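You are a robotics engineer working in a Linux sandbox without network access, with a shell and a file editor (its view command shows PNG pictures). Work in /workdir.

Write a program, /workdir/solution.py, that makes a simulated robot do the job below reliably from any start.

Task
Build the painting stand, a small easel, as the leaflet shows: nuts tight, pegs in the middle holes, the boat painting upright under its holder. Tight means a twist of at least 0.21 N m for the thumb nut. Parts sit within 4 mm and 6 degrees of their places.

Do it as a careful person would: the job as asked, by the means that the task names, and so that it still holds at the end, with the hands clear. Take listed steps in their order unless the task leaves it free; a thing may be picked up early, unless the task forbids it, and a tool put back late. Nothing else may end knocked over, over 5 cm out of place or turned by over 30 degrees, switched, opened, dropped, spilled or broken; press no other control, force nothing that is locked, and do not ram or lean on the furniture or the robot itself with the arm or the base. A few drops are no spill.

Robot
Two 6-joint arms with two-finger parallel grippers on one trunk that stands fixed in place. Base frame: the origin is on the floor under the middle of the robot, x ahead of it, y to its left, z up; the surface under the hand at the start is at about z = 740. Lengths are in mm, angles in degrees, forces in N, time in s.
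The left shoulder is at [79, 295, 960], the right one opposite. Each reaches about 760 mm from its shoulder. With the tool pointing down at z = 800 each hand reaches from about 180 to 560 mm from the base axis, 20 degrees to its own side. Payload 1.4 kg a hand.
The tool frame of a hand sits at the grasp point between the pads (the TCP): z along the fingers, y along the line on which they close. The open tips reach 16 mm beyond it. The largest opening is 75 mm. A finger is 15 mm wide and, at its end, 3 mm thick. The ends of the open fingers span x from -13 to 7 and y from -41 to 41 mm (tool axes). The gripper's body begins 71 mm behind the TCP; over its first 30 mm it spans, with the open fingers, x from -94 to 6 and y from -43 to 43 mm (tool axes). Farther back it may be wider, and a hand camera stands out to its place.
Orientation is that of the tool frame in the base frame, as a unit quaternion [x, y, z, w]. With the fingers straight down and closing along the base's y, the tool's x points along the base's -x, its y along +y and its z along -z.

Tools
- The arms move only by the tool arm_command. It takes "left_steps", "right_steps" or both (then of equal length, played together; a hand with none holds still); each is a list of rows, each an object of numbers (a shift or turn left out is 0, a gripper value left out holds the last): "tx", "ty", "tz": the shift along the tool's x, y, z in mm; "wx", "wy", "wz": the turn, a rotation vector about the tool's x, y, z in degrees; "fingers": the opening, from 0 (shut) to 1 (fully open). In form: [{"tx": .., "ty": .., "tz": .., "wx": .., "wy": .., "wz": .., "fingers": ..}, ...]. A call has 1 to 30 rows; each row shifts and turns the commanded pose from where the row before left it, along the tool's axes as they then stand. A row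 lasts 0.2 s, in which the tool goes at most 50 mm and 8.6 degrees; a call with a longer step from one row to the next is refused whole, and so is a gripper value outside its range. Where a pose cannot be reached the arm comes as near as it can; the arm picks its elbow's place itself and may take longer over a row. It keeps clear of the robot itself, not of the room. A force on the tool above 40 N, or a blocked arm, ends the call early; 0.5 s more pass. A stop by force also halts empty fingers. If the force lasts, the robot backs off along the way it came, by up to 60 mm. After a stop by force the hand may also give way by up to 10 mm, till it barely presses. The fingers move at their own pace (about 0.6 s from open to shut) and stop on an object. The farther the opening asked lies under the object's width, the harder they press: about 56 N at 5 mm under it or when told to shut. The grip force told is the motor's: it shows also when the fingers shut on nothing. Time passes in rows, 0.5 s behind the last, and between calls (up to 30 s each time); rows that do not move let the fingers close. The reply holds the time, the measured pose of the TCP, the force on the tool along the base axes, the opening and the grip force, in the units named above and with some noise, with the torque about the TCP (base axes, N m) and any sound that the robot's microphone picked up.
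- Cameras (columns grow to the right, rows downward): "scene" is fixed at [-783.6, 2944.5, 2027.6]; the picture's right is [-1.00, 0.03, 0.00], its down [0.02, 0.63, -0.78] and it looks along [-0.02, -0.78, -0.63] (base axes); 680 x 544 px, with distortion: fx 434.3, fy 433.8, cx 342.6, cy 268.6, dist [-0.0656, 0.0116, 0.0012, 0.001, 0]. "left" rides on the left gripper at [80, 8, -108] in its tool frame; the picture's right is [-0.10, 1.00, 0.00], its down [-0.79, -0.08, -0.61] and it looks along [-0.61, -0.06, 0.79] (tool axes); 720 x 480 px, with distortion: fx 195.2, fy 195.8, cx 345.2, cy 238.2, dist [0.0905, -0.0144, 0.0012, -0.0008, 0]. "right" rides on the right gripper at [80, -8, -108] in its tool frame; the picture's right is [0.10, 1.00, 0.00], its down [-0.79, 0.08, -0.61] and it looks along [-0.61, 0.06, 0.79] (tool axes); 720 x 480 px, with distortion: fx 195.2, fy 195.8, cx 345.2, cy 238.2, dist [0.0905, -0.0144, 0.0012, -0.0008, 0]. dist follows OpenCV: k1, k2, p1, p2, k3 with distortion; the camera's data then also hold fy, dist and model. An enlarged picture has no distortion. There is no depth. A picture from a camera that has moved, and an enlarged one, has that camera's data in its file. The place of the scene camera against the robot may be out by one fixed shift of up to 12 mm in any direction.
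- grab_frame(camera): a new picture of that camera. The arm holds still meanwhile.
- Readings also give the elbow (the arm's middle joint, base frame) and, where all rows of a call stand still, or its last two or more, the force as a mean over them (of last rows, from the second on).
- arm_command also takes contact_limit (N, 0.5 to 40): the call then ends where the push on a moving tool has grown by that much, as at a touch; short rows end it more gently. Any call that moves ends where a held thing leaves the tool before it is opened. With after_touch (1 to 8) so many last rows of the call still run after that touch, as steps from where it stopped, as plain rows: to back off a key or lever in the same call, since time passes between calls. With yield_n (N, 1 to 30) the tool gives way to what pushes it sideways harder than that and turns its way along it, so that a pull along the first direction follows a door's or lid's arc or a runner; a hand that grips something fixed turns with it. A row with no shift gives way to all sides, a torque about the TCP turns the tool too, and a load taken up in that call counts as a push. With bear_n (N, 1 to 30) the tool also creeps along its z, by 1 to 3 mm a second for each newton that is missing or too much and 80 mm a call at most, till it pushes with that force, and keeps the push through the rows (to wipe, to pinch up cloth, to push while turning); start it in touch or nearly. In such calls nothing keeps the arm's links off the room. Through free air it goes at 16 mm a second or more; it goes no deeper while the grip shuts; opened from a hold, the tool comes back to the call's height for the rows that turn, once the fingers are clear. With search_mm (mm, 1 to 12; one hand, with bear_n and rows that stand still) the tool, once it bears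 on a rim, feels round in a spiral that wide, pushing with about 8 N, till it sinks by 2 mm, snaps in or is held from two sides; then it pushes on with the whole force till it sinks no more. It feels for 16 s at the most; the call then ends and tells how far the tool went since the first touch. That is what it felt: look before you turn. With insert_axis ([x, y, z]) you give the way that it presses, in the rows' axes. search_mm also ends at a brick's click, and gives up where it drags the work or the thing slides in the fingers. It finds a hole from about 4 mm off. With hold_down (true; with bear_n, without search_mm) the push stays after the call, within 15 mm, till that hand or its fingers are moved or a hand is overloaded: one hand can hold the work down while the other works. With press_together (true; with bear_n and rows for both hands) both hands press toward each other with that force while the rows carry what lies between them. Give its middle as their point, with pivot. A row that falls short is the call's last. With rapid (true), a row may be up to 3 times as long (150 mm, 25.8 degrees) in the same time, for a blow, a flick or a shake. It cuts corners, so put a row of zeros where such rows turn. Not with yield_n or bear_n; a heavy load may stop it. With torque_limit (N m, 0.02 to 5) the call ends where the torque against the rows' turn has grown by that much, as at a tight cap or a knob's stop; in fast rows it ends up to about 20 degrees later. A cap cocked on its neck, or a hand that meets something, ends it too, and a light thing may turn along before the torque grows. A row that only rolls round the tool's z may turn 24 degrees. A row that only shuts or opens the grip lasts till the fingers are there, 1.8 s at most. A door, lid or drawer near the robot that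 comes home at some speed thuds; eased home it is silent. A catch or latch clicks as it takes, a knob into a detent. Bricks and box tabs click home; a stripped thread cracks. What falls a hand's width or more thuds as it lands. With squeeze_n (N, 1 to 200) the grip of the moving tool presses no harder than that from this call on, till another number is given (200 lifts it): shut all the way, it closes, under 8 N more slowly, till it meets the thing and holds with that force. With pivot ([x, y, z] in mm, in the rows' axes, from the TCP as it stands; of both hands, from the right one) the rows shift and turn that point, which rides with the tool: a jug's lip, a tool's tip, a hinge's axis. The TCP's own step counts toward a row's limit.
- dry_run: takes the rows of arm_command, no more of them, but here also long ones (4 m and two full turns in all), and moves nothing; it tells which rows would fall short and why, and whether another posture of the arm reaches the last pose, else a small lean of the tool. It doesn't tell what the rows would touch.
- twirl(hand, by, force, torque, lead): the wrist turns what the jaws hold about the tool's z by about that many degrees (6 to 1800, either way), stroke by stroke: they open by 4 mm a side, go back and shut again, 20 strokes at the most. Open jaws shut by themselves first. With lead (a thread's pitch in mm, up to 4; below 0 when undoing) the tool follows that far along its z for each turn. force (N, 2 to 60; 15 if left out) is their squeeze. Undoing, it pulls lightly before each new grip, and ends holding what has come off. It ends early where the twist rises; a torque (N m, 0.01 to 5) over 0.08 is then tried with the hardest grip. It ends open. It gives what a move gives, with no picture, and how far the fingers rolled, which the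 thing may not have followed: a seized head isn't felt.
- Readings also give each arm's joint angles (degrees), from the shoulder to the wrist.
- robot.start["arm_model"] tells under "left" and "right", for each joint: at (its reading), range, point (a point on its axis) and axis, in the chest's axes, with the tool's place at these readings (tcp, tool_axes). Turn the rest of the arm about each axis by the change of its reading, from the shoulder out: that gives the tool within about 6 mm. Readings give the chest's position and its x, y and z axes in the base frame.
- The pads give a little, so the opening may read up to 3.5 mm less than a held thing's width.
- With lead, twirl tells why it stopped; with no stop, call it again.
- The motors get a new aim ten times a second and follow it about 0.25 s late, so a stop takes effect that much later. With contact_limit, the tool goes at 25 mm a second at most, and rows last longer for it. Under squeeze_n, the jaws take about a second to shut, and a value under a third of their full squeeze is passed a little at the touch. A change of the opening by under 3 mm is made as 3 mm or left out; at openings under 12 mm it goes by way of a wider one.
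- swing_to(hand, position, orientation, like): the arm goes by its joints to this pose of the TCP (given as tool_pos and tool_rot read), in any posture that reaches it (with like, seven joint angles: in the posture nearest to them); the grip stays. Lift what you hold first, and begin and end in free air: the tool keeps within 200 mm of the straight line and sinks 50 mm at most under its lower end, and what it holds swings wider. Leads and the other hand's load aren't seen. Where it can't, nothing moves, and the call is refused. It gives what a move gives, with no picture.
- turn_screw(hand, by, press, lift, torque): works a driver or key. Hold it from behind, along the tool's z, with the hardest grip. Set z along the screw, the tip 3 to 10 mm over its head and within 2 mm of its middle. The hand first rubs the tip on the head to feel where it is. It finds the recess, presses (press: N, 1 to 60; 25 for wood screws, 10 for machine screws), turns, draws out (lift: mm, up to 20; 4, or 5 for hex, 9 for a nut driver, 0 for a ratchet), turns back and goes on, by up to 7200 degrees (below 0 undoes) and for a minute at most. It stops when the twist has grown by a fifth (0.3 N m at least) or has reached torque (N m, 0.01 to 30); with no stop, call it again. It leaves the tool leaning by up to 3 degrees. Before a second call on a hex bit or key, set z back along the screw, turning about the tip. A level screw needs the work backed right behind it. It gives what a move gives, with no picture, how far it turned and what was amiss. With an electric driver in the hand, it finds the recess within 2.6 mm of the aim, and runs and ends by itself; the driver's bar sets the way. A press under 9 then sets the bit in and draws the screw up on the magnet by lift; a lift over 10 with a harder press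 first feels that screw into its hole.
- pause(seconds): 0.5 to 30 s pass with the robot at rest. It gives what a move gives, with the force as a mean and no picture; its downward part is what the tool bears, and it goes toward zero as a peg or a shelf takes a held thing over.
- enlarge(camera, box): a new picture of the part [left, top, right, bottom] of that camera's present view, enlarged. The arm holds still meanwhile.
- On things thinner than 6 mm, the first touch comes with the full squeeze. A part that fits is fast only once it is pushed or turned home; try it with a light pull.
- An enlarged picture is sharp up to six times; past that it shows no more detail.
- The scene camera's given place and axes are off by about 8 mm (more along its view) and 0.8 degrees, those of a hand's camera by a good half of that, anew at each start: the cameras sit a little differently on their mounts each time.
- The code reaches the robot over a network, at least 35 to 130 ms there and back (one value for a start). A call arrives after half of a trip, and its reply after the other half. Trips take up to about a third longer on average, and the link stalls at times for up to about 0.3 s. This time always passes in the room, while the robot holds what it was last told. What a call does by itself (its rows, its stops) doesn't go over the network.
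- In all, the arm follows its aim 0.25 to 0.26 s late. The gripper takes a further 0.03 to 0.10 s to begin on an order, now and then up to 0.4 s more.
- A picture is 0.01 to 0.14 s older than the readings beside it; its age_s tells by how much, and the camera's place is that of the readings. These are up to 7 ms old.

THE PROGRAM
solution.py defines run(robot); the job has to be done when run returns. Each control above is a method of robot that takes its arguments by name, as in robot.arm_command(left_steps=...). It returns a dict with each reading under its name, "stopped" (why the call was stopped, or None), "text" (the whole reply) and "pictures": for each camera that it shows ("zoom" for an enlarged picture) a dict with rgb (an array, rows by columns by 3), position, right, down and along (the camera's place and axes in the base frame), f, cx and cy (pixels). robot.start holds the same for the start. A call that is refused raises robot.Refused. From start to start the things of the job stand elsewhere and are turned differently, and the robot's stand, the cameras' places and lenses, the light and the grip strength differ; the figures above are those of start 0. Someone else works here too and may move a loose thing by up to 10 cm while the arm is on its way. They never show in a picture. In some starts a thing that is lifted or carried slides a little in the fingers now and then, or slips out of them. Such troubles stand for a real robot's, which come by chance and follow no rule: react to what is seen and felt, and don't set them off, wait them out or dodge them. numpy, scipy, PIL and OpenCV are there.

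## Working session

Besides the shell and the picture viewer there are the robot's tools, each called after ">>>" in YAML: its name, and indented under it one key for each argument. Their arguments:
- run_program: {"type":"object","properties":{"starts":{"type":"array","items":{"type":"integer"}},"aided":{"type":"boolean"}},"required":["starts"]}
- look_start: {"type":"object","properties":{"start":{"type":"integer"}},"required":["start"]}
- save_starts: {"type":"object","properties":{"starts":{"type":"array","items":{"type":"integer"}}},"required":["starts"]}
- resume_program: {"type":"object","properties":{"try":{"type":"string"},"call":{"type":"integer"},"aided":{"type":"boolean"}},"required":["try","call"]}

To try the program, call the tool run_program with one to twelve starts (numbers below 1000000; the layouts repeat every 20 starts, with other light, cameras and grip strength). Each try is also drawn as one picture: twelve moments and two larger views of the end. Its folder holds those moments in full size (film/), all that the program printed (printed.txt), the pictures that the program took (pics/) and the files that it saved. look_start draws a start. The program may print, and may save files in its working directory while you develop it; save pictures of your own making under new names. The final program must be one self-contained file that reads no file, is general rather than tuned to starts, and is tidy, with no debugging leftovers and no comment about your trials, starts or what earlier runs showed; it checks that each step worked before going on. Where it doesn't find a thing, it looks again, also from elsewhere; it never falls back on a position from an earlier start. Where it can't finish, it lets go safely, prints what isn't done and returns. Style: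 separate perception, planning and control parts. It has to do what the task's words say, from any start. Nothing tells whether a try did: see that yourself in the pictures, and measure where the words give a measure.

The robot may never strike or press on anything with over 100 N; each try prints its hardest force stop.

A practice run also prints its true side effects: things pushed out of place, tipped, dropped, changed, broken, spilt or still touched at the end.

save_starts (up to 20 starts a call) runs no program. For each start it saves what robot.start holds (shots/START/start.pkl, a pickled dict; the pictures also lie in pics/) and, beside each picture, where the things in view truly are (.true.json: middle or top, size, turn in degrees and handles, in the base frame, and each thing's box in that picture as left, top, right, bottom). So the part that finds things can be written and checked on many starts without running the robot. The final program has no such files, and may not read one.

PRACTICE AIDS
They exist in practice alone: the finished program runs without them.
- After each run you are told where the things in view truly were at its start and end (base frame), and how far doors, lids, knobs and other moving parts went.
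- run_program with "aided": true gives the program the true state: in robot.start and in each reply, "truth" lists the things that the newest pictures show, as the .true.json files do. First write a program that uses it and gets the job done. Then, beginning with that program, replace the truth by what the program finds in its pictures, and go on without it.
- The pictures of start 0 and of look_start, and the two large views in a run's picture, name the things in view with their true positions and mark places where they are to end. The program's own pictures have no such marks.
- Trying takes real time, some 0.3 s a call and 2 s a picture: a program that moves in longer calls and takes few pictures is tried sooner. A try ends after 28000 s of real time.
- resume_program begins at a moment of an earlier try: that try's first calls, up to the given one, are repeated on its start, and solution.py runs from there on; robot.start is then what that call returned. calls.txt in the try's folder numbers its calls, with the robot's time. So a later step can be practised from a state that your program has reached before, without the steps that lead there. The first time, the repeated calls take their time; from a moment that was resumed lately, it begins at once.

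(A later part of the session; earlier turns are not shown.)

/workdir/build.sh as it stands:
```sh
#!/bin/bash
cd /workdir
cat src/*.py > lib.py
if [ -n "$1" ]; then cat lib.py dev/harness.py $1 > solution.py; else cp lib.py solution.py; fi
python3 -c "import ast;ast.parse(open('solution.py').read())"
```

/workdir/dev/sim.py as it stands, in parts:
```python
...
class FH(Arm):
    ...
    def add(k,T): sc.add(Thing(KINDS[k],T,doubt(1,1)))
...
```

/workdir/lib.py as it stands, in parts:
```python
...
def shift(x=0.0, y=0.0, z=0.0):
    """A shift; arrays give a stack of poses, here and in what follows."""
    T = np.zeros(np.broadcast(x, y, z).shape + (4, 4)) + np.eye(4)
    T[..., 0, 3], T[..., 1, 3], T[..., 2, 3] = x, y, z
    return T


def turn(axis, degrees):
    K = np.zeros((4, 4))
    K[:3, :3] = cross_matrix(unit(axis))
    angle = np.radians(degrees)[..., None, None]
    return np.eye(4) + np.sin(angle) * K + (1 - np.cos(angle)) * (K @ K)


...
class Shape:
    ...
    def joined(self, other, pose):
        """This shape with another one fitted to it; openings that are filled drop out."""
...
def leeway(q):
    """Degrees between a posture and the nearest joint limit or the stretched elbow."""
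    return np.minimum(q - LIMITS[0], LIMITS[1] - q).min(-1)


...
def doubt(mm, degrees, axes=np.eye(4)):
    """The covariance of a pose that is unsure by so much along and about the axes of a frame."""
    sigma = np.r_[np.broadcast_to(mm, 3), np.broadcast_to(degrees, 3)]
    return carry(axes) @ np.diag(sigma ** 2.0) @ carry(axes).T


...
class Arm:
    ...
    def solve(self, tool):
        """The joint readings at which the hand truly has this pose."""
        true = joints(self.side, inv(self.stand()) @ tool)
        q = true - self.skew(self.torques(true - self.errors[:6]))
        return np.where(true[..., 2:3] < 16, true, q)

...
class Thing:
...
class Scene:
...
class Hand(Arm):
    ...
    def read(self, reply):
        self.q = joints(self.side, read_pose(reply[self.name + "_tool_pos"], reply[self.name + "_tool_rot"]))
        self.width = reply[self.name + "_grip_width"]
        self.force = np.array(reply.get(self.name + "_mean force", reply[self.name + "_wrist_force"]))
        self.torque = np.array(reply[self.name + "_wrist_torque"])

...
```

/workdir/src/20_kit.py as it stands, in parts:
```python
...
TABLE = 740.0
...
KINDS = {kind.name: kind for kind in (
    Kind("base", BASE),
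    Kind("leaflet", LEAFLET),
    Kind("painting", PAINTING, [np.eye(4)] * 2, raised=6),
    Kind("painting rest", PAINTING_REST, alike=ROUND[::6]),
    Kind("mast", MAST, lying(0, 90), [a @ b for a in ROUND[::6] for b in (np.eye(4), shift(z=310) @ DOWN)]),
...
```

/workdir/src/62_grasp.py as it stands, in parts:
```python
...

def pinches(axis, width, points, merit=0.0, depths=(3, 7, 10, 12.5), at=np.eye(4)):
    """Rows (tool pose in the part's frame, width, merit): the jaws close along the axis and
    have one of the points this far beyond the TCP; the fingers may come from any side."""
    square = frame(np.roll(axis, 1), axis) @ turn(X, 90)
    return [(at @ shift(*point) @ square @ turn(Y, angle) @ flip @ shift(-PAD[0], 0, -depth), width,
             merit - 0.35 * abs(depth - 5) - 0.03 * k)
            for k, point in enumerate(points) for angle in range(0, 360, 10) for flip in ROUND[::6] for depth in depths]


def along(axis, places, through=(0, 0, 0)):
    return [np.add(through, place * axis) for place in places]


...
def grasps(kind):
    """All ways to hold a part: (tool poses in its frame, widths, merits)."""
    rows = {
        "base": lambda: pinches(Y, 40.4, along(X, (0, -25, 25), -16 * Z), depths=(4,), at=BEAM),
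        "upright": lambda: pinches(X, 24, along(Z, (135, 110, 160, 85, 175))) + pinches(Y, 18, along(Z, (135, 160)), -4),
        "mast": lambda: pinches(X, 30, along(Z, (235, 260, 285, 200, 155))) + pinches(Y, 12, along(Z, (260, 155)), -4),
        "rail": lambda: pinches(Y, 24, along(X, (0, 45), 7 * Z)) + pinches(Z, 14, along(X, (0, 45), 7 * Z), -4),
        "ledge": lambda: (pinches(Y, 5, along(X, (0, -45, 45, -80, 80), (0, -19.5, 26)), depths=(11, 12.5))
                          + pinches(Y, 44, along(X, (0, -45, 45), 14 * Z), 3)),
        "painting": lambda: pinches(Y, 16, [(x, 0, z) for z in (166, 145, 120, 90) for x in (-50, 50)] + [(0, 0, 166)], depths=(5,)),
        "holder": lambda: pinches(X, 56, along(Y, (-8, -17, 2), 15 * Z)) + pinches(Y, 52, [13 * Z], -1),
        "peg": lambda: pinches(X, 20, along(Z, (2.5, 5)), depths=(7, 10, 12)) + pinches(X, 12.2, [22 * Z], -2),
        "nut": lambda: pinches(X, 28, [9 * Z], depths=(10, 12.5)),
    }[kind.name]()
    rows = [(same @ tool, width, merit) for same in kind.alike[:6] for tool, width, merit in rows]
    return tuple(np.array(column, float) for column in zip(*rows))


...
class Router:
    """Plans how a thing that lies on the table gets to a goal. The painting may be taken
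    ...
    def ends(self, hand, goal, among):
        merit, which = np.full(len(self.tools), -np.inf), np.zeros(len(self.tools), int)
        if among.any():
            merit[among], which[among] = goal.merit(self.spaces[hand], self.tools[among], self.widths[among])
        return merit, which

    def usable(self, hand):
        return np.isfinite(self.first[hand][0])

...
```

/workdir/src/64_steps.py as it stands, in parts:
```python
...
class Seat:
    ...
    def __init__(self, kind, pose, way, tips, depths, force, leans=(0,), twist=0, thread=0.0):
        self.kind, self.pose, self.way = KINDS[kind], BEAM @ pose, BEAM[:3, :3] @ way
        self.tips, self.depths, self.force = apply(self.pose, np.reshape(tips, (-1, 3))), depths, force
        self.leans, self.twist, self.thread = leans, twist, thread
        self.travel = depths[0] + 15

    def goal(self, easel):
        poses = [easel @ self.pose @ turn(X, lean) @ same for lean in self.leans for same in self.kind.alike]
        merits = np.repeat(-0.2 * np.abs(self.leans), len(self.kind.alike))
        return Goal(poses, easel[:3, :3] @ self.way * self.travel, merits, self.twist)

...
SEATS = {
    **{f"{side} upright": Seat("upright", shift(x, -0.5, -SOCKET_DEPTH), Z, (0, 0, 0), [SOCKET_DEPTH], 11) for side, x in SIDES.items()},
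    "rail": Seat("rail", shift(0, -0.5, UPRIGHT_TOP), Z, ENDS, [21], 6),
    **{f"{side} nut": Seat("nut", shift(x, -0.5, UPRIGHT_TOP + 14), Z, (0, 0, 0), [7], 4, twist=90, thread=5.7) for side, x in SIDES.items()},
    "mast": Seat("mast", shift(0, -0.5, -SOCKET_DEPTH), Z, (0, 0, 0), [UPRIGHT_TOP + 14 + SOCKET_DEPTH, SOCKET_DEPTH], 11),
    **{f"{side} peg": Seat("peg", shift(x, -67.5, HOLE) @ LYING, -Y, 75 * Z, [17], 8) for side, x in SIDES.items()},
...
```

```bash
cd /workdir && python3 - <<'E'
s=open('src/62_grasp.py').read()
s=s.replace("depths=(3, 7, 10, 12.5), at=np.eye(4)):","depths=(3, 7, 10, 12.5), at=np.eye(4), step=10):").replace("for angle in range(0, 360, 10) for flip","for angle in range(0, 360, step) for flip")
s=s.replace('''pinches(X, 56, along(Y, (-8, -17, 2), 15 * Z)) + pinches(Y, 52, [13 * Z], -1),''','''pinches(X, 56, along(Y, (-8, -17, 2), 15 * Z), step=5) + pinches(Y, 52, [15 * Z], step=5),''')
s=s.replace("pinches(X, 28, [9 * Z], depths=(10, 12.5)),","pinches(X, 28, [9.5 * Z], depths=(10, 12.5), step=5),")
open('src/62_grasp.py','w').write(s)
s=open('src/64_steps.py').read()
s=s.replace("depths[0] + 15","depths[0] + 12")
open('src/64_steps.py','w').write(s)
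E
./build.sh; cat > dev/p3.py <<'E'
from sim import *
H=[FH('left'),FH('right')]; H[0].other,H[1].other=H[1],H[0]
UP={}
def pickable(kind):
    if kind not in UP:
        sc=Scene(H); ok=0
        for yaw in range(0,360,30):
            t=Thing(kind,shift(400,-250,TABLE)@turn(Z,yaw)@kind.rests[bool(kind.raised)],doubt(1,1)); ok=ok|Router(sc,H,t).usable(H[1])
        UP[kind]=ok.astype(bool); T=kind.rests[0]@grasps(kind)[0][UP[kind]]; print(kind.name,UP[kind].sum(),np.degrees(np.arccos(-T[:,2,2].max())).round())
    return UP[kind]
def site_row(x,y,yaw):
    site=shift(x,y,TABLE)@turn(Z,yaw); sc=Scene(H); e=Thing(KINDS['base'],site,doubt(1,1)); sc.add(e); o=''
    for name,seat in SEATS.items():
        t=Thing(seat.kind,shift(400,-420,TABLE)@seat.kind.rests[0],doubt(1,1)); r=Router(sc,H,t)
        v=[r.ends(h,seat.goal(site),pickable(seat.kind))[0].max() for h in H]
        c='b' if min(v)>0 else 'l' if v[0]>0 else 'r' if v[1]>0 else '-'
        o+=c.upper() if max(v)>4.5 else c
        e.shape=e.shape.joined(seat.kind.shape,seat.pose)
    return o
if __name__=='__main__':
  for k in SEATS.values(): pickable(k.kind)
  for x in map(int,sys.argv[1:]):
    for y in (-80,-40,0,40,80):
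      print(x,y,*[site_row(x,y,yaw) for yaw in (-90,-100,-110,-120,-135)],flush=True)
E
cd dev; (OMP_NUM_THREADS=1 timeout 560 python3 p3.py 350 410 > /tmp/a.txt 2>&1 &  OMP_NUM_THREADS=1 timeout 560 python3 p3.py 380 440 > /tmp/b.txt 2>&1; wait); cat /tmp/a.txt; tail -10 /tmp/b.txt
```

```text
upright 110 30.0
rail 40 30.0
nut 312 40.0
mast 80 10.0
peg 94 50.0
ledge 184 40.0
painting 172 80.0
holder 440 45.0
350 -80 BBRbrBBBbBr BBBbrBBBbBR BBrbrBBBbBR BBRbrLBBbRB LBRrrLBBbRB
350 -40 BBRbrBBBbBB BBLlrBBBbBB BBlbrBBBbRB BBRbrLBBbRB LBRbbLBBbRB
350 0 BBblbBBBbBB BBLlbBBBbBB BBlbrBBBbRB LBRbbLBBbRB LLRlbLBBbRB
350 40 BBLlbBBBbBB BBLlbBBBbRB BBllbLBBbRB LB-lbLBBbRB LLRlBLBBbRB
350 80 BBLlbBBBbBl BBLlbBBBbRB LBllbLBBbRB LB-lbLBBbRB LL-lbLBBbRB
410 -80 BBRbrBBBrBr BBRbrBBBbBr BB-lrBBBbRR BB-rrBBBbRR LBRrrLBBbRR
410 -40 BBRlrBBBbBr BB-lrBBBbBR BB-lrBBBbRR BB--rBBBbRB LBR-rLBBbRB
410 0 BBBlrBBBbB- BB-lrBBBbBB BB-lrBBBbRB LB--rLBBbRB LB-lrLBBbRB
410 40 BBLlrBBBbBl BBllrBBBbRl LB-lrLBBbRB LB-lbLBBbRB LB-lbLBBbRB
410 80 BBLlbBBBlBl BB-lrBBBbRl LB-lbLBBbRl LB-lbLBBbRB LL-lbLBBbRB
380 -80 BBRbrBBBrBr BBBbrBBBbBR BB-brBBBbBR BBrrrLBBbRR LBRrrLBBbRR
380 -40 BBRbrBBBbBr BBLlrBBBbBR BB-lrBBBbRB BB-rrLBBbRB LBRlrLBBbRB
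380 0 BBblrBBBbBb BBLlrBBBbBB BB-lrBBBbRB LB-lbLBBbRB LBRlbLBBbRB
380 40 BBLlbBBBbBl BBllbBBBbRB LB-lrLBBbRB LB-lbLBBbRB LB-lbLBBbRB
380 80 BBLlbBBBlBl BBllbBBBbRl LB-lbLBBbRB LB-lbLBBbRB LL-lbLBBbRB
440 -80 BBr-rBBBrLr BBR-rBBBbBr BB--rBBBbRR BB--rBBBbRR LB--rLBBrRR
440 -40 BBb-rBBBrBr BBrlrBBBbB- BB--rBBBbRR BB--rBBBbRR LB--rLBBbRR
440 0 BBBlrBBBbB- BB-lrBBBbR- BB--rBBBbRB LB--rLBBbRB LB--rLBBbRB
440 40 BBblrBBBlBl BB-lrBBBbRl BB--rLBBbRl LB-lbLBBbRB LB--rLBBbRB
440 80 BBllrBBBlRl BB-lrLBBlRl BB-lbLBBbRl LB-lbLBBbRl LL--bLBBbRB
```

```bash
cd /workdir && sed -i 's/twist=90/twist=60/' src/64_steps.py && ./build.sh && cat > dev/p4.py <<'E'
from p3 import *
def row(x,y,yaw):
    site=shift(x,y,TABLE)@turn(Z,yaw); sc=Scene(H); e=Thing(KINDS['base'],site,doubt(1,1)); sc.add(e); o=''
    for name,seat in SEATS.items():
        t=Thing(seat.kind,shift(400,-420,TABLE)@seat.kind.rests[0],doubt(1,1)); r=Router(sc,H,t); g=seat.goal(site); best=-9
        for h in H:
            m,wh=r.ends(h,g,pickable(seat.kind)); k=np.isfinite(m)
            if k.any():
                P=g.poses[wh[k]]; T=r.tools[k]
                lw=np.min([leeway(h.solve(shift(*g.entry*s)@P@turn(Z,a)@T)) for s,a in ((0,0),(0,g.twist),(1,g.twist),(.5,g.twist))],0); best=max(best,lw.max())
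        if name in('rail','left nut','right nut','holder') or best<12: o+=f'{name[0]}{best:.0f}'
        e.shape=e.shape.joined(seat.kind.shape,seat.pose)
    return o.ljust(16)
for k in SEATS.values(): pickable(k.kind)
for x in map(int,sys.argv[1:]):
    for y in (-120,-80,-40,0,40,80,120):
      print(x,y,*[row(x,y,yaw) for yaw in (-90,-97,-105)],flush=True)
E
cd dev; (OMP_NUM_THREADS=1 timeout 560 python3 p4.py 310 370 > /tmp/a.txt 2>&1 &  OMP_NUM_THREADS=1 timeout 560 python3 p4.py 340 400 > /tmp/b.txt 2>&1; wait); tail -14 /tmp/a.txt; tail -14 /tmp/b.txt
```

```text
310 -120 r15l37r27h18     r14l34r28h14     r9l39r32h13     
310 -80 r15l34r30h16     r8l37r34h12      r6l41r32h20     
310 -40 r8l33r35h16      r1l38r35h18      r11l38r29r12h25 
310 0 r-9l33r37h14     r8l37r33h21      r11l34r35h28    
310 40 r8l35r38h16      r14l36r33h23     r12l30r40h30    
310 80 r15l34r37h16     r15l30r37h23     r14l30r32h30    
310 120 r15l29r34h18     r14l28r39h21     r11l33r34h26    
370 -120 r12l33r31h21     r13l29r30h17     r9l33r35h13     
370 -80 r11l29r30h18     r10l32r34h13     r-9l34r37h15    
370 -40 r11l32r34h13     r6l35r38h9       r5l34r34h19     
370 0 r4l35r37h6       r11l36r36h12     r8l29r32h21     
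370 40 r11l38r37h13     r12l33r33h17     r7l28r36h22     
370 80 r11l34r33h18     r10l29r30h21     r6l32r39h24     
370 120 r12l29r29h21     r10l31r32h24     r-9l35r41h26    
340 -120 r14l33r30h20     r14l31r29h16     r9l36r33h12     
340 -80 r13l30r30h17     r9l33r34h13      r8l38r35h18     
340 -40 r10l29r35h13     r4l35r37h14      r8l38r32h22     
340 0 r2l35r38h9       r11l37r35h17     r10l32r33h25    
340 40 r10l37r36h13     r11l35r32h19     r11l28r38h26    
340 80 r13l35r33h17     r12l30r34h20     r10l31r41h26    
340 120 r14l29r30h20     r13l30r36h23     r8l34r35h25     
400 -120 r11l33r32h21     r11l28r30h18     r9l28r35h13     
400 -80 r12l28r28h17     r11l31r34h13     r1l29r38h10     
400 -40 r11l32r32h12     r7l35r37h6       r-9l28r35h14    
400 0 r6l35r35h-9      r7l34r37h8       r-9l26r32h15    
400 40 r11l37r37h12     r7l31r33h16      r-9l28r33h20    
400 80 r12l33r33h17     r8l28r29h20      r-9l32r36h23    
400 120 r11l28r28h21     r6l32r32h23      r-9l35r37h25    
```

```bash
cd /workdir && wc -l src/*.py && cat build.sh && cat src/10_geometry.py src/20_kit.py
```

```text
   181 src/10_geometry.py
    88 src/20_kit.py
    86 src/30_arm.py
   134 src/40_view.py
    94 src/42_fit.py
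   173 src/44_estimate.py
   116 src/46_find.py
   194 src/50_scene.py
   138 src/60_plan.py
   205 src/62_grasp.py
    39 src/64_steps.py
    46 src/66_spots.py
   132 src/70_hand.py
   145 src/80_skills.py
   234 src/85_build.py
  2005 total
#!/bin/bash
cd /workdir
cat src/*.py > lib.py
if [ -n "$1" ]; then cat lib.py dev/harness.py $1 > solution.py; else cp lib.py solution.py; fi
python3 -c "import ast;ast.parse(open('solution.py').read())"
import functools
import itertools
import math

import cv2
import numpy as np
from scipy import ndimage
from scipy.linalg import block_diag
from scipy.sparse.csgraph import dijkstra
from scipy.spatial import ConvexHull
from scipy.spatial.transform import Rotation

# =============================================================================
# Geometry: poses are 4 x 4 matrices, lengths are in mm and angles in degrees
# =============================================================================

X, Y, Z = np.eye(3)


def unit(v):
    return np.asarray(v, float) / np.linalg.norm(v)


def cross_matrix(v):
    return np.array([[0, -v[2], v[1]], [v[2], 0, -v[0]], [-v[1], v[0], 0]])


def shift(x=0.0, y=0.0, z=0.0):
    """A shift; arrays give a stack of poses, here and in what follows."""
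    T = np.zeros(np.broadcast(x, y, z).shape + (4, 4)) + np.eye(4)
    T[..., 0, 3], T[..., 1, 3], T[..., 2, 3] = x, y, z
    return T


def turn(axis, degrees):
    K = np.zeros((4, 4))
    K[:3, :3] = cross_matrix(unit(axis))
    angle = np.radians(degrees)[..., None, None]
    return np.eye(4) + np.sin(angle) * K + (1 - np.cos(angle)) * (K @ K)


def frame(x, z, origin=(0, 0, 0)):
    """The pose with this z axis and an x axis as near to x as can be."""
    T = shift(*origin)
    T[:3, 2] = unit(z)
    T[:3, 1] = unit(np.cross(z, x))
    T[:3, 0] = np.cross(T[:3, 1], T[:3, 2])
    return T


def inv(T):
    return np.linalg.inv(T)


def apply(T, points):
    points = np.asarray(points, float)
    origin = T[..., None, :3, 3] if T.ndim > 2 and points.ndim > 1 else T[..., :3, 3]
    return points @ np.swapaxes(T[..., :3, :3], -1, -2) + origin


def about(T, motion):
    """A motion that is given in the axes of the frame T, told in those of its parent."""
    return T @ motion @ inv(T)


def from_step(step):
    """The pose of six numbers: a shift and a rotation vector."""
    T = shift(*step[:3])
    T[:3, :3] = cv2.Rodrigues(np.radians(np.asarray(step[3:], float)))[0]
    return T


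def to_step(T):
    return np.r_[T[:3, 3], Rotation.from_matrix(T[:3, :3]).as_rotvec(degrees=True)]


def gap(A, B):
    """How far two poses are apart: (mm, degrees)."""
    step = to_step(inv(A) @ B)
    return np.linalg.norm(step[:3]), np.linalg.norm(step[3:])


def blend(A, B, share):
    return A @ from_step(to_step(inv(A) @ B) * share)


def heading(v):
    return math.degrees(math.atan2(v[1], v[0]))


def wrap(angle, period=360):
    return (angle + period / 2) % period - period / 2


class Solid:
    """A convex body of one colour, given by its corners."""

    def __init__(self, corners, tone="wood"):
        self.corners = np.asarray(corners, float)
        self.tone = tone
        planes = []
        for plane in ConvexHull(self.corners).equations:
            if not any(np.abs(plane - other).max() < 1e-4 for other in planes):
                planes.append(plane)
        self.planes = np.array(planes)
        on = np.abs(self.corners @ self.planes[:, :3].T + self.planes[:, 3]) < 1e-3
        self.edges = []
        for i, j in itertools.combinations(range(len(planes)), 2):
            ends = self.corners[on[:, i] & on[:, j]]
            if len(ends) == 2:
                self.edges.append([ends[0], ends[1], planes[i][:3], planes[j][:3]])


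def box(xs, ys, zs, tone="wood", at=np.eye(4)):
    return Solid(apply(at, list(itertools.product(xs, ys, zs))), tone)


def ring(radius, sides=16):
    angles = np.arange(sides) * 2 * np.pi / sides
    return np.c_[np.cos(angles), np.sin(angles), np.zeros(sides)] * radius


def rod(radius, zs, tone="wood", sides=16):
    return Solid(np.vstack([ring(radius, sides) + z * Z for z in zs]), tone)


def oblong(width, depth):
    return np.array([[-1, -1, 0], [1, -1, 0], [1, 1, 0], [-1, 1, 0]]) * [width / 2, depth / 2, 0]


class Shape:
    """A part: solids, and openings given as (outline, pose of the face with z outward)."""

    def __init__(self, solids, openings=()):
        self.solids, self.openings = solids, list(openings)
        edges = [edge for solid in solids for edge in solid.edges]
        self.first_opening = len(edges)
        for outline, face in openings:
            loop = apply(face, outline)
            edges += [[a, b, face[:3, 2], face[:3, 2]] for a, b in zip(loop, np.roll(loop, -1, 0))]
        self.edges = np.array(edges)
        self.planes = np.vstack([solid.planes for solid in solids])
        self.first_planes = np.cumsum([0] + [len(solid.planes) for solid in solids[:-1]])
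        self.corners = np.vstack([solid.corners for solid in solids])
        self.size = np.ptp(self.corners, axis=0)
        self.middle = self.corners.min(0) + self.size / 2
        along = np.vstack([np.linspace(a, b, int(np.linalg.norm(b - a) / 12) + 2) for a, b, _, _ in edges])
        self.skin = along[np.unique(np.round(along / 6), axis=0, return_index=True)[1]]
        inner = self.middle + np.array(list(itertools.product(*(np.arange(-(h // 50), h // 50 + 1) * 25 for h in self.size))))
        self.points = np.vstack([along[np.unique(np.round(along / 11), axis=0, return_index=True)[1]],
                                 inner[self.distance(inner) < 0]])

    def distance(self, points, reach=100.0):
        """About how far these points lie outside (negative: inside); rough beyond reach."""
        distance = np.linalg.norm(np.maximum(np.abs(points - self.middle) - self.size / 2, 0), axis=-1)
        near = distance < reach
        beyond = points[near] @ self.planes[:, :3].T + self.planes[:, 3]
        beyond = np.maximum.reduceat(beyond, self.first_planes, axis=1).min(1)
        distance[near] = np.where(distance[near] > 0, np.maximum(beyond, distance[near]), beyond)
        return distance

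    def cast(self, eye, rays):
        """Where rays from the eye first meet the shape: (share of the ray, solid, normal)."""
        slope = rays @ self.planes[:, :3].T
        slope[np.abs(slope) < 1e-9] = 1e-9
        cross = -(self.planes[:, :3] @ eye + self.planes[:, 3]) / slope
        entries = np.where(slope < 0, cross, -np.inf)
        enter = np.maximum.reduceat(entries, self.first_planes, axis=1)
        leave = np.minimum.reduceat(np.where(slope > 0, cross, np.inf), self.first_planes, axis=1)
        enter[(enter > leave) | (enter < 0)] = np.inf
        share = enter.min(1)
        face = (entries == share[:, None]).argmax(1)
        return share, enter.argmin(1), self.planes[face, :3]

    def joined(self, other, pose):
        """This shape with another one fitted to it; openings that are filled drop out."""
        solids = self.solids + [Solid(apply(pose, solid.corners), solid.tone) for solid in other.solids]
        openings = self.openings + [(outline, pose @ face) for outline, face in other.openings]
        whole = Shape(solids)
        return Shape(solids, [(outline, face) for outline, face in openings
                              if whole.distance(apply(face, [(0, 0, 2)]))[0] > 0])


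# =============================================================================
# The kit. A part's x is the easel's width, its -y the front and its z is up.
# =============================================================================

TABLE = 740.0
BEAM = shift(0, -9.3, 65.4) @ turn(X, -8)        # the top of the base's beam; the easel's own axes
FRONT = turn(X, 90)                              # a face that looks to the front
DOWN = turn(Y, 180)
SPAN, SOCKET_DEPTH = 100.0, 40.0


def stick(width, depth, levels):
    """A bar along z; levels are (z, how much narrower it is there on each side)."""
    return Solid(np.vstack([oblong(width - 2 * less, depth - 2 * less) + z * Z for z, less in levels]))


def both(solid):
    return [solid, Solid(solid.corners * (-1, 1, 1), solid.tone)]


BASE = Shape(
    [*both(box((85, 115), (-110, 110), (3, 19.7))),
     box((-85, 85), (-102.9, -75.2), (6, 16.8), "dark"), box((-85, 85), (70.2, 100.5), (5.1, 16.4)),
     box((-125, 125), (-20.2, 20.2), (-51.5, 0), at=BEAM)],
    [(oblong(24, 18), BEAM @ shift(-SPAN, -0.5)), (oblong(24, 18), BEAM @ shift(SPAN, -0.5)),
     (oblong(30, 12), BEAM @ shift(0, -0.5))])
UPRIGHT = Shape([stick(24, 18, [(0, 1.5), (2.5, 0), (190, 0)]), rod(2.9, (190, 211), "steel", 12)],
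                [(ring(4.1, 12), shift(0, -9, z) @ FRONT) for z in (50, 75, 100)])
RAIL = Shape([box((-118, 118), (-12, 12), (0, 14))],
             [(ring(4.7, 12), shift(x, 0, 14)) for x in (-SPAN, SPAN)] + [(oblong(30.5, 13.6), shift(z=14))])
NUT = Shape([rod(14, (4, 14), "brass", 20), rod(8, (0, 4), "brass", 12)], [(ring(3, 12), shift(z=14))])
MAST = Shape([stick(30, 12, [(0, 3), (6, 0), (304, 0), (310, 3)])])
PEG = Shape([rod(10, (0, 11.6)), rod(6.1, (11.6, 58)), rod(4.1, (58, 75), sides=12)])
LEDGE = Shape([box((-125, 125), (-22, 22), (8, 20)), box((-125, 125), (-22, -17), (20, 29), "dark"),
               box((-125, 125), (-5.8, -1), (20, 23.7)),
               *both(box((81.7, 92.8), (-21, 14.7), (0, 8))), *both(box((107.5, 119), (-21, 14.7), (0, 8)))])
PAINTING = Shape([box((-65, 65), (-8, 8), (0, 180), "canvas")])
HOLDER = Shape([box((-28, 28), (-26, 26), (7, 22.6)), box((-28, 28), (-26, -21), (0, 7), "dark"),
                box((-28, 28), (21, 26), (0, 7))], [(oblong(31, 12.6), shift(0, 11, 22.6))])
PEG_REST = Shape([box((-50, 50), (-18, 18), (0, 11.5), "dark"),
                  *(rib for x in (21.4, 36.6) for rib in both(box((x, x + 3), (-18, 18), (11.5, 17.8), "dark")))])
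PAINTING_REST = Shape([box((-50, 50), (-40, 40), (0, 5.5), "dark"),
                       *(box((-50, 50), (9.5 * s, 20.5 * s), (5.5, 30), "dark") for s in (-1, 1))])
LEAFLET = Shape([Solid([(x, y, z) for x in (-210, 210) for y, z in ((-96, 0), (38, 265), (96, 0))], "paper")])

LYING = turn(X, -90)                             # the length along y, the front up
ROUND = [turn(Z, angle) for angle in range(0, 360, 30)]
RACKED = [shift(x, -32.3, 18) @ LYING for x in (-30.5, 30.5)]


class Kind:
    """A sort of part: its shape, the turns in which it can rest on the table, the poses that bring
    it onto itself, and the height of the rest on which it comes, if any."""

    def __init__(self, name, shape, turns=(np.eye(4),), alike=(np.eye(4),), raised=0.0):
        self.name, self.shape, self.alike, self.raised = name, shape, list(alike), raised
        self.rests = []
        for turned in turns:
            corners = apply(turned, shape.corners)
            self.rests.append(shift(*-(corners.min(0) + np.ptp(corners, axis=0) * (0.5, 0.5, 0))) @ turned)
        self.rests[0] = shift(z=raised) @ self.rests[0]

    def period(self, rest):
        """After what turn on the table it looks the same again."""
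        turns = [about(rest, same) for same in self.alike]
        return min(round(heading(T[:3, 0])) % 360 or 360 for T in turns if T[2, 2] > 0.99)


def lying(*rolls):
    return [LYING @ turn(Z, roll) for roll in rolls]


KINDS = {kind.name: kind for kind in (
    Kind("base", BASE),
    Kind("leaflet", LEAFLET),
    Kind("painting", PAINTING, [np.eye(4)] * 2, raised=6),
    Kind("painting rest", PAINTING_REST, alike=ROUND[::6]),
    Kind("mast", MAST, lying(0, 90), [a @ b for a in ROUND[::6] for b in (np.eye(4), shift(z=310) @ DOWN)]),
    Kind("ledge", LEDGE, [turn(X, angle) for angle in (0, 90, -90, 170)]),
    Kind("rail", RAIL, [turn(X, 0), turn(X, 90)], ROUND[::6]),
    Kind("upright", UPRIGHT, lying(0, 180, 90, -90)),
    Kind("holder", HOLDER, [turn(X, 0), DOWN, turn(X, 90), turn(X, -90), turn(Y, 90), turn(Y, -90)]),
    Kind("peg rack", PEG_REST.joined(PEG, RACKED[0]).joined(PEG, RACKED[1])),
    Kind("peg rest", PEG_REST, alike=ROUND[::6]),
    Kind("peg", PEG, [LYING, turn(X, -95.3)], ROUND, raised=8),
    Kind("nut", NUT, [turn(X, 0), DOWN], ROUND))}
```

```bash
cd /workdir && cat src/50_scene.py src/60_plan.py
```

```text
# =============================================================================
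# Perception: the things on the table and in the hands
# =============================================================================

def row_of(xs, y):
    return np.c_[xs, np.full(len(xs), y)]


PAINTING_SIGNS = [("dark", 30, row_of((-40, -15, 15, 40), -15), True), ("dark", 5, row_of((-40, 0, 40), -34), True),
                  ("dark", 5, row_of((-40, 0, 40), -47), False), ("paper", 160, row_of((-50, -20, 10), -8), True),
                  *(("sea", 42, row_of((46 * s, 52 * s, 58 * s), -8), True) for s in (-1, 1)),
                  *(("sea", 42, row_of((72 * s, 76 * s), -8), False) for s in (-1, 1))]
LEAFLET_SIGNS = [*(("paper", z, row_of(np.arange(160, 205, 11) * s, z * 0.36 - 96), True) for s in (-1, 1) for z in (12, 60)),
                 *(("paper", 0, row_of(np.arange(20, 205, 36) * s, -106), False) for s in (-1, 1)),
                 *(("paper", 12, row_of((220 * s, 226 * s), -94), False) for s in (-1, 1))]


WANTED = {"leaflet": 1, "painting": 1, "mast": 1, "upright": 2, "rail": 1, "ledge": 1, "peg rack": 1, "holder": 1, "nut": 2}


@functools.lru_cache(maxsize=None)
def signs(kind, rest):
    special = {"painting": PAINTING_SIGNS, "leaflet": LEAFLET_SIGNS}
    return special.get(kind.name) or signature(kind.shape, kind.rests[rest])


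def on_table(pose, mm, degrees):
    """The covariance of a part that is known to rest on the table, though not quite where."""
    return doubt((mm, mm, 0.3), (0.15, 0.15, degrees), inv(pose) @ shift(*pose[:2, 3], TABLE))


class Thing:
    def __init__(self, kind, pose, covariance):
        self.kind, self.shape = kind, kind.shape
        self.place = Place(pose, covariance)

    @property
    def pose(self):
        return self.place.carrier.tool() @ self.place.pose if self.place.carrier else self.place.pose

    @property
    def middle(self):
        return apply(self.pose, self.shape.middle)

    @property
    def corners(self):
        return apply(self.pose, self.shape.corners)


class Scene:
    def __init__(self, arms):
        self.estimator = Estimator(arms)
        self.things, self.table_rim = [], None

    def named(self, name):
        return [thing for thing in self.things if thing.kind.name == name]

    def bodies(self, but=()):
        return [(thing.shape, thing.pose) for thing in self.things if thing not in but]

    def add(self, thing):
        self.things.append(thing)
        self.estimator.track(thing.place)

    def remove(self, thing):
        self.things.remove(thing)
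        self.estimator.forget(thing.place)

    def put(self, thing, pose, covariance, carrier=None):
        self.estimator.forget(thing.place)
        thing.place = Place(pose, covariance, carrier)
        self.estimator.track(thing.place)

    def loosen(self, thing, covariance):
        """It may have shifted by so much since it was last seen."""
        self.estimator.loosen(thing.place, covariance)

    def see_fingers(self, shot):
        """Learn from a picture of its own fingers how a camera sits."""
        fit = fit_part(shot, gripper(shot.widths[shot.arm])[0], shot.tools[shot.arm], doubt(4, 0.8))
        if fit.found > 0.4:
            self.estimator.update(shot, {Place(np.eye(4), doubt(0, 0), shot.arm): fit})

    def fit(self, shot, thing):
        shot.refresh()
        covariance = self.estimator.expected(shot, thing.place) + doubt(0.5, 0.3, shift(*thing.shape.middle))
        others = [(other.shape, other.place.pose_in(shot)) for other in self.things if other is not thing]
        return fit_part(shot, thing.shape, thing.place.pose_in(shot), covariance, shot.grippers + others)

    def sight(self, shot, *things, least=0.4):
        """Correct the places of things by a picture. Returns whether it shows them all about where due."""
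        fits = {}
        for thing in things:
            fit = self.fit(shot, thing)
            if fit.count >= 12 and fit.found >= least - 0.1 * min(fit.count / 400, 1):
                fits[thing.place] = fit
        if fits:
            self.estimator.update(shot, fits)
        return len(fits) == len(things)

    def best_shots(self, shots, thing):
        """Those of the shots that show most of a thing, the largest picture of it first."""
        worth = {}
        for shot in shots:
            points = apply(thing.pose, thing.shape.skin)
            pixels = shot.project(points)
            shown = cv2.remap(shot.materials["open"], pixels[None].astype(np.float32), None, cv2.INTER_LINEAR).mean()
            if shown > 0.5:
                worth[shot] = shown ** 2 * shot.f[0] / np.linalg.norm(points.mean(0) - shot.pose[:3, 3])
        return sorted(worth, key=worth.get, reverse=True)

    def crowds(self, thing):
        """Whether a thing would lie inside one that is known."""
        inner = apply(thing.pose, (thing.shape.skin + thing.shape.middle) / 2)
        return any((other.shape.distance(apply(inv(other.pose), inner), 5) < 1).mean() > 0.15 for other in self.things)

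    def find(self, chart, kind, rests=(0,), mm=3.0, tries=4):
        """The likeliest thing of this kind in the chart that is not yet known, or None."""
        guesses = [(score, pose @ kind.rests[rest]) for rest in rests
                   for score, pose in chart.candidates(signs(kind, rest), kind.period(kind.rests[rest]))]
        guesses.sort(key=lambda guess: -guess[0])
        things = [(score, Thing(kind, pose, on_table(pose, mm, 4))) for score, pose in guesses if score > 0.2]
        things = list(itertools.islice(((score, thing) for score, thing in things
                                        if not self.crowds(thing) and self.best_shots(chart.views, thing)), tries))
        best, most = None, 0.45
        for score, thing in things:
            if score > 0.55 * things[0][0]:
                fits = [self.fit(shot, thing) for shot in self.best_shots(chart.views, thing)[:2]]
                found = np.mean([fit.found for fit in fits])
                if found > 0.35 and (2 * found + score) / 3 > most:
                    best, most = thing, (2 * found + score) / 3
        return best

    def adopt(self, thing, shots):
        self.add(thing)
        for shot in self.best_shots(shots, thing):
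            self.sight(shot, thing, least=0.5)

    def find_base(self, shots):
        """Find the base in the shot that shows it best, and learn the arms' errors from all shots of it."""
        kind = KINDS["base"]
        charts = [Chart([shot], (160, -400), (760, 400)) for shot in shots]
        for chart in sorted(charts, key=lambda chart: -chart.candidates(signs(kind, 0), count=1)[0][0]):
            base, first = self.find(chart, kind, mm=8), chart.views[0]
            if base:
                self.add(base)
                self.loosen(base, on_table(base.pose, 25, 4))
                for shot in sorted(self.best_shots(shots, base), key=lambda shot: (shot is not first, shot.arm is not first.arm)):
                    self.sight(shot, base, least=0.5)
                return base
        return None

    def find_rest(self, shots):
        """Find what is still missing of the kit, and the rim of the table."""
        for name, count in WANTED.items():
            while len(self.named("peg rest" if name == "peg rack" else name)) < count:
                thing = self.find(Chart(shots, (90, -560 if name == "leaflet" else -660), (930, 560 if name == "leaflet" else 720)), KINDS[name])
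                if thing is None:
                    break
                self.adopt(thing, shots)
                self.unpack(thing)
        chart = Chart(shots)
        self.table_rim = ConvexHull(chart.grid[ndimage.binary_opening(chart.layer("table", 0) > 0.7, iterations=4)]).equations

    def unpack(self, thing):
        """Count parts and the rests on which they come as things of their own."""
        if thing.kind.name == "peg rack":
            self.remove(thing)
            parts = [("peg rest", thing.pose), *(("peg", thing.pose @ pose) for pose in RACKED)]
        else:
            parts = [("painting rest", thing.pose @ inv(thing.kind.rests[0]))] * (thing.kind.name == "painting")
        for name, pose in parts:
            self.add(Thing(KINDS[name], pose, on_table(pose, 1.5, 2)))

    def missing(self):
        return [name for name, count in WANTED.items() if len(self.named("peg rest" if name == "peg rack" else name)) < count]

    def inland(self, points):
        """How far inside the table's rim the outermost of these points lies."""
        return -(points[..., :2] @ self.table_rim[:, :2].T + self.table_rim[:, 2]).max((-1, -2))

    def lies_there(self, shot, thing):
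        """Whether the colours in a shot leave no doubt that a thing lies where it is believed to."""
        rests = thing.kind.rests
        rest = max(range(len(rests)), key=lambda k: max(
            (thing.pose @ same)[2, :3] @ rests[k][2, :3] - abs((thing.pose @ same)[2, 3] - TABLE - rests[k][2, 3]) / 100
            for same in thing.kind.alike))
        same = max(thing.kind.alike, key=lambda same: (thing.pose @ same)[2, :3] @ rests[rest][2, :3])
        spot, reach = thing.pose @ same @ inv(rests[rest]), thing.shape.size.max() / 2 + 30
        shot.refresh()
        chart = Chart([shot], spot[:2, 3] - reach, spot[:2, 3] + reach, unseen=1.0)
        return chart.score(signs(thing.kind, rest), spot) > 0.45


# =============================================================================
# Planning: free postures, paths and viewpoints
# =============================================================================

NO_LOAD = np.zeros((0, 3))
MARGIN = 20.0


def load_points(hand):
    return apply(hand.load.place.pose, hand.load.shape.points) if hand.load else NO_LOAD


def raised(tool, mm):
    return shift(z=mm) @ tool


def backed(tool, mm):
    """The tool drawn back, half along itself and half upward."""
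    way = Z - tool[..., :3, 2]
    return shift(*np.moveaxis(way * mm / np.linalg.norm(way, axis=-1, keepdims=True), -1, 0)) @ tool


class Space:
    """The room that one hand has among some (shape, pose) bodies; the other arm counts if told."""

    def __init__(self, hand, bodies, load=NO_LOAD, other=True):
        self.hand, self.load = hand, load
        self.bodies = [(shape, inv(pose)) for shape, pose in bodies]
        self.other = balls(hand.other.frames(hand.other.q), hand.other.width) if other else None

    def room(self, q, opening):
        """The clearance in mm of each posture; the trunk and the joints' limits count as obstacles."""
        q = np.reshape(q, (-1, 6))
        room = 5 * (leeway(q) - 1)
        for part in np.array_split(np.flatnonzero(room > -30), len(q) // 300 + 1):
            if len(part):
                room[part] = np.minimum(room[part], self.gaps(q[part], np.broadcast_to(opening, len(q))[part]))
        return room

    def gaps(self, q, opening):
        centres, radii = balls(self.hand.frames(q), opening, self.load)
        wide = radii + np.where(radii > 20, 3, 0)
        gaps = centres[..., 2] - TABLE
        for shape, back in self.bodies:
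            gaps = np.minimum(gaps, shape.distance(apply(back, centres), wide + MARGIN + 15))
        gaps = [gaps - wide]
        read = balls(links(self.hand.side, q), opening, self.load)[0][:, ARM_BALLS:]
        gaps.append(4 * (TRUNK.distance(read, radii[ARM_BALLS:] + 10) - radii[ARM_BALLS:]))
        if len(self.load):
            gaps.append(apart(centres[:, -len(self.load):], 0, centres[:, :ARM_BALLS], radii[:ARM_BALLS]))
        if self.other:
            gaps.append(apart(centres, np.where(radii > 0, radii + 20, 0), *self.other))
        return np.hstack(gaps).min(1)

    def allows(self, tools, opening):
        """The least clearance along each list of true tool poses."""
        q = self.hand.solve(tools)
        room = (5 * (leeway(q) - 1)).min(0)
        for postures in q:
            alive = room > 0
            room[alive] = np.minimum(room[alive], self.room(postures[alive], np.broadcast_to(opening, len(room))[alive]))
        return room

    def path(self, start, goal, opening, rng):
        """Postures to go by, or None. The margin tapers off toward ends that have less."""
        ends = self.hand.tool(np.array([start, goal]))
        least = self.room([start, goal], opening) - 1.5

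        def free(q):
            tools = self.hand.tool(q)[:, None, :3]
            away = np.linalg.norm(tools - ends[:, :3], axis=2) @ (50, 0, 50, 1)
            return self.room(q, opening) >= np.minimum(MARGIN, (least + 0.12 * away).min(1))

        def passable(a, b):
            count = int(np.abs(b - a) @ REACHES / 12) + 3
            way = np.linspace(a, b, count)[1:-1]
            return free(way[count // 16::count // 8 + 1]).all() and free(way).all()

        if passable(start, goal):
            return [goal]
        clear = [move(end, mm) for end in ends for mm in (40, 80, 140, 220)
                 for move in (raised, backed, lambda tool, mm: tool @ shift(z=-mm))]
        for count in (150, 600):
            nodes = start + rng.uniform(-0.1, 1.1, (count, 1)) * (goal - start)
            nodes += (rng.normal(size=(count, 6)) * (22, 22, 22, 25, 20, 25) - (0, 14, 0, 0, 0, 0)) * rng.uniform(0.2, 1.6, (count, 1))
            nodes = np.vstack([self.hand.solve(np.array(clear)), nodes])
            nodes = np.vstack([start, goal, nodes[free(nodes)]])
            cost = np.linalg.norm((nodes[:, None] - nodes) * REACHES, axis=2) + 150
            checked = set()
            for _ in range(count):
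                length, before = dijkstra(cost, indices=1, return_predecessors=True)
                if np.isinf(length[0]):
                    break
                route = [0]
                while route[-1] != 1:
                    route.append(before[route[-1]])
                for a, b in zip(route, route[1:]):
                    if (a, b) not in checked and not passable(nodes[a], nodes[b]):
                        cost[a, b] = cost[b, a] = np.inf
                        break
                    checked.add((a, b))
                else:
                    return list(nodes[route[1:]])
        return None

    def viewpoints(self, points, toward=Z, distance=230.0, blinds=(), unlike=()):
        """Postures from which the hand's camera sees these points past the (shape, pose) blinds,
        best first: from about this way and distance, and from other ways than those in unlike."""
        hand, middle = self.hand, points.mean(0)
        yaw, pitch, roll, far, dip = (a.ravel() for a in np.meshgrid(
            np.arange(-90, 91, 12), np.arange(-12, 85, 12), (-80, -40, 0, 40, 80), distance * np.array([0.85, 1.1, 1.45]), (8, 20)))
        turned = tool_pose((0, 0, 0), yaw, pitch, roll)
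        rays = (turned @ turn(Y, -dip))[:, :3, 2]
        eyes = middle - rays * far[:, None]
        q = hand.solve(shift(*(eyes - apply(turned, hand.mount()[:3, 3])).T) @ turned)
        merit = -rays @ unit(toward) - np.abs(np.log(far / distance)) - np.abs(q - hand.q) @ REACHES / 6000 - np.abs(roll) / 800
        for way in unlike:
            merit -= 5 * np.clip(-rays @ way - 0.72, 0, 1)
        order = np.flatnonzero(leeway(q) > 5)
        order = order[np.argsort(-merit[order])][:900]
        order = order[self.room(q[order], hand.width) > MARGIN][:120]
        for k in order:
            sights = points - eyes[k]
            free = (1 - trace(blinds, eyes[k], sights)[0]) * np.linalg.norm(sights, axis=1) < 4
            if self.other:
                lines = eyes[k] + sights[:, None] * np.linspace(0.2, 0.9, 8)[:, None]
                free &= apart(lines, 0, self.other[0][:BODY_BALLS], self.other[1][:BODY_BALLS]).min(1) > -5
            merit[k] += 2.5 * free.mean()
        return q[order[np.argsort(-merit[order])]]


def apart(centres, radii, others, their_radii):
    """How far each ball stays from the nearest of the others."""
    squares = ((centres ** 2).sum(-1)[..., None] + (others ** 2).sum(-1)[..., None, :]
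               - 2 * centres @ np.swapaxes(others, -1, -2))
    return (np.sqrt(np.maximum(squares, 0)) - their_radii).min(-1) - radii
```

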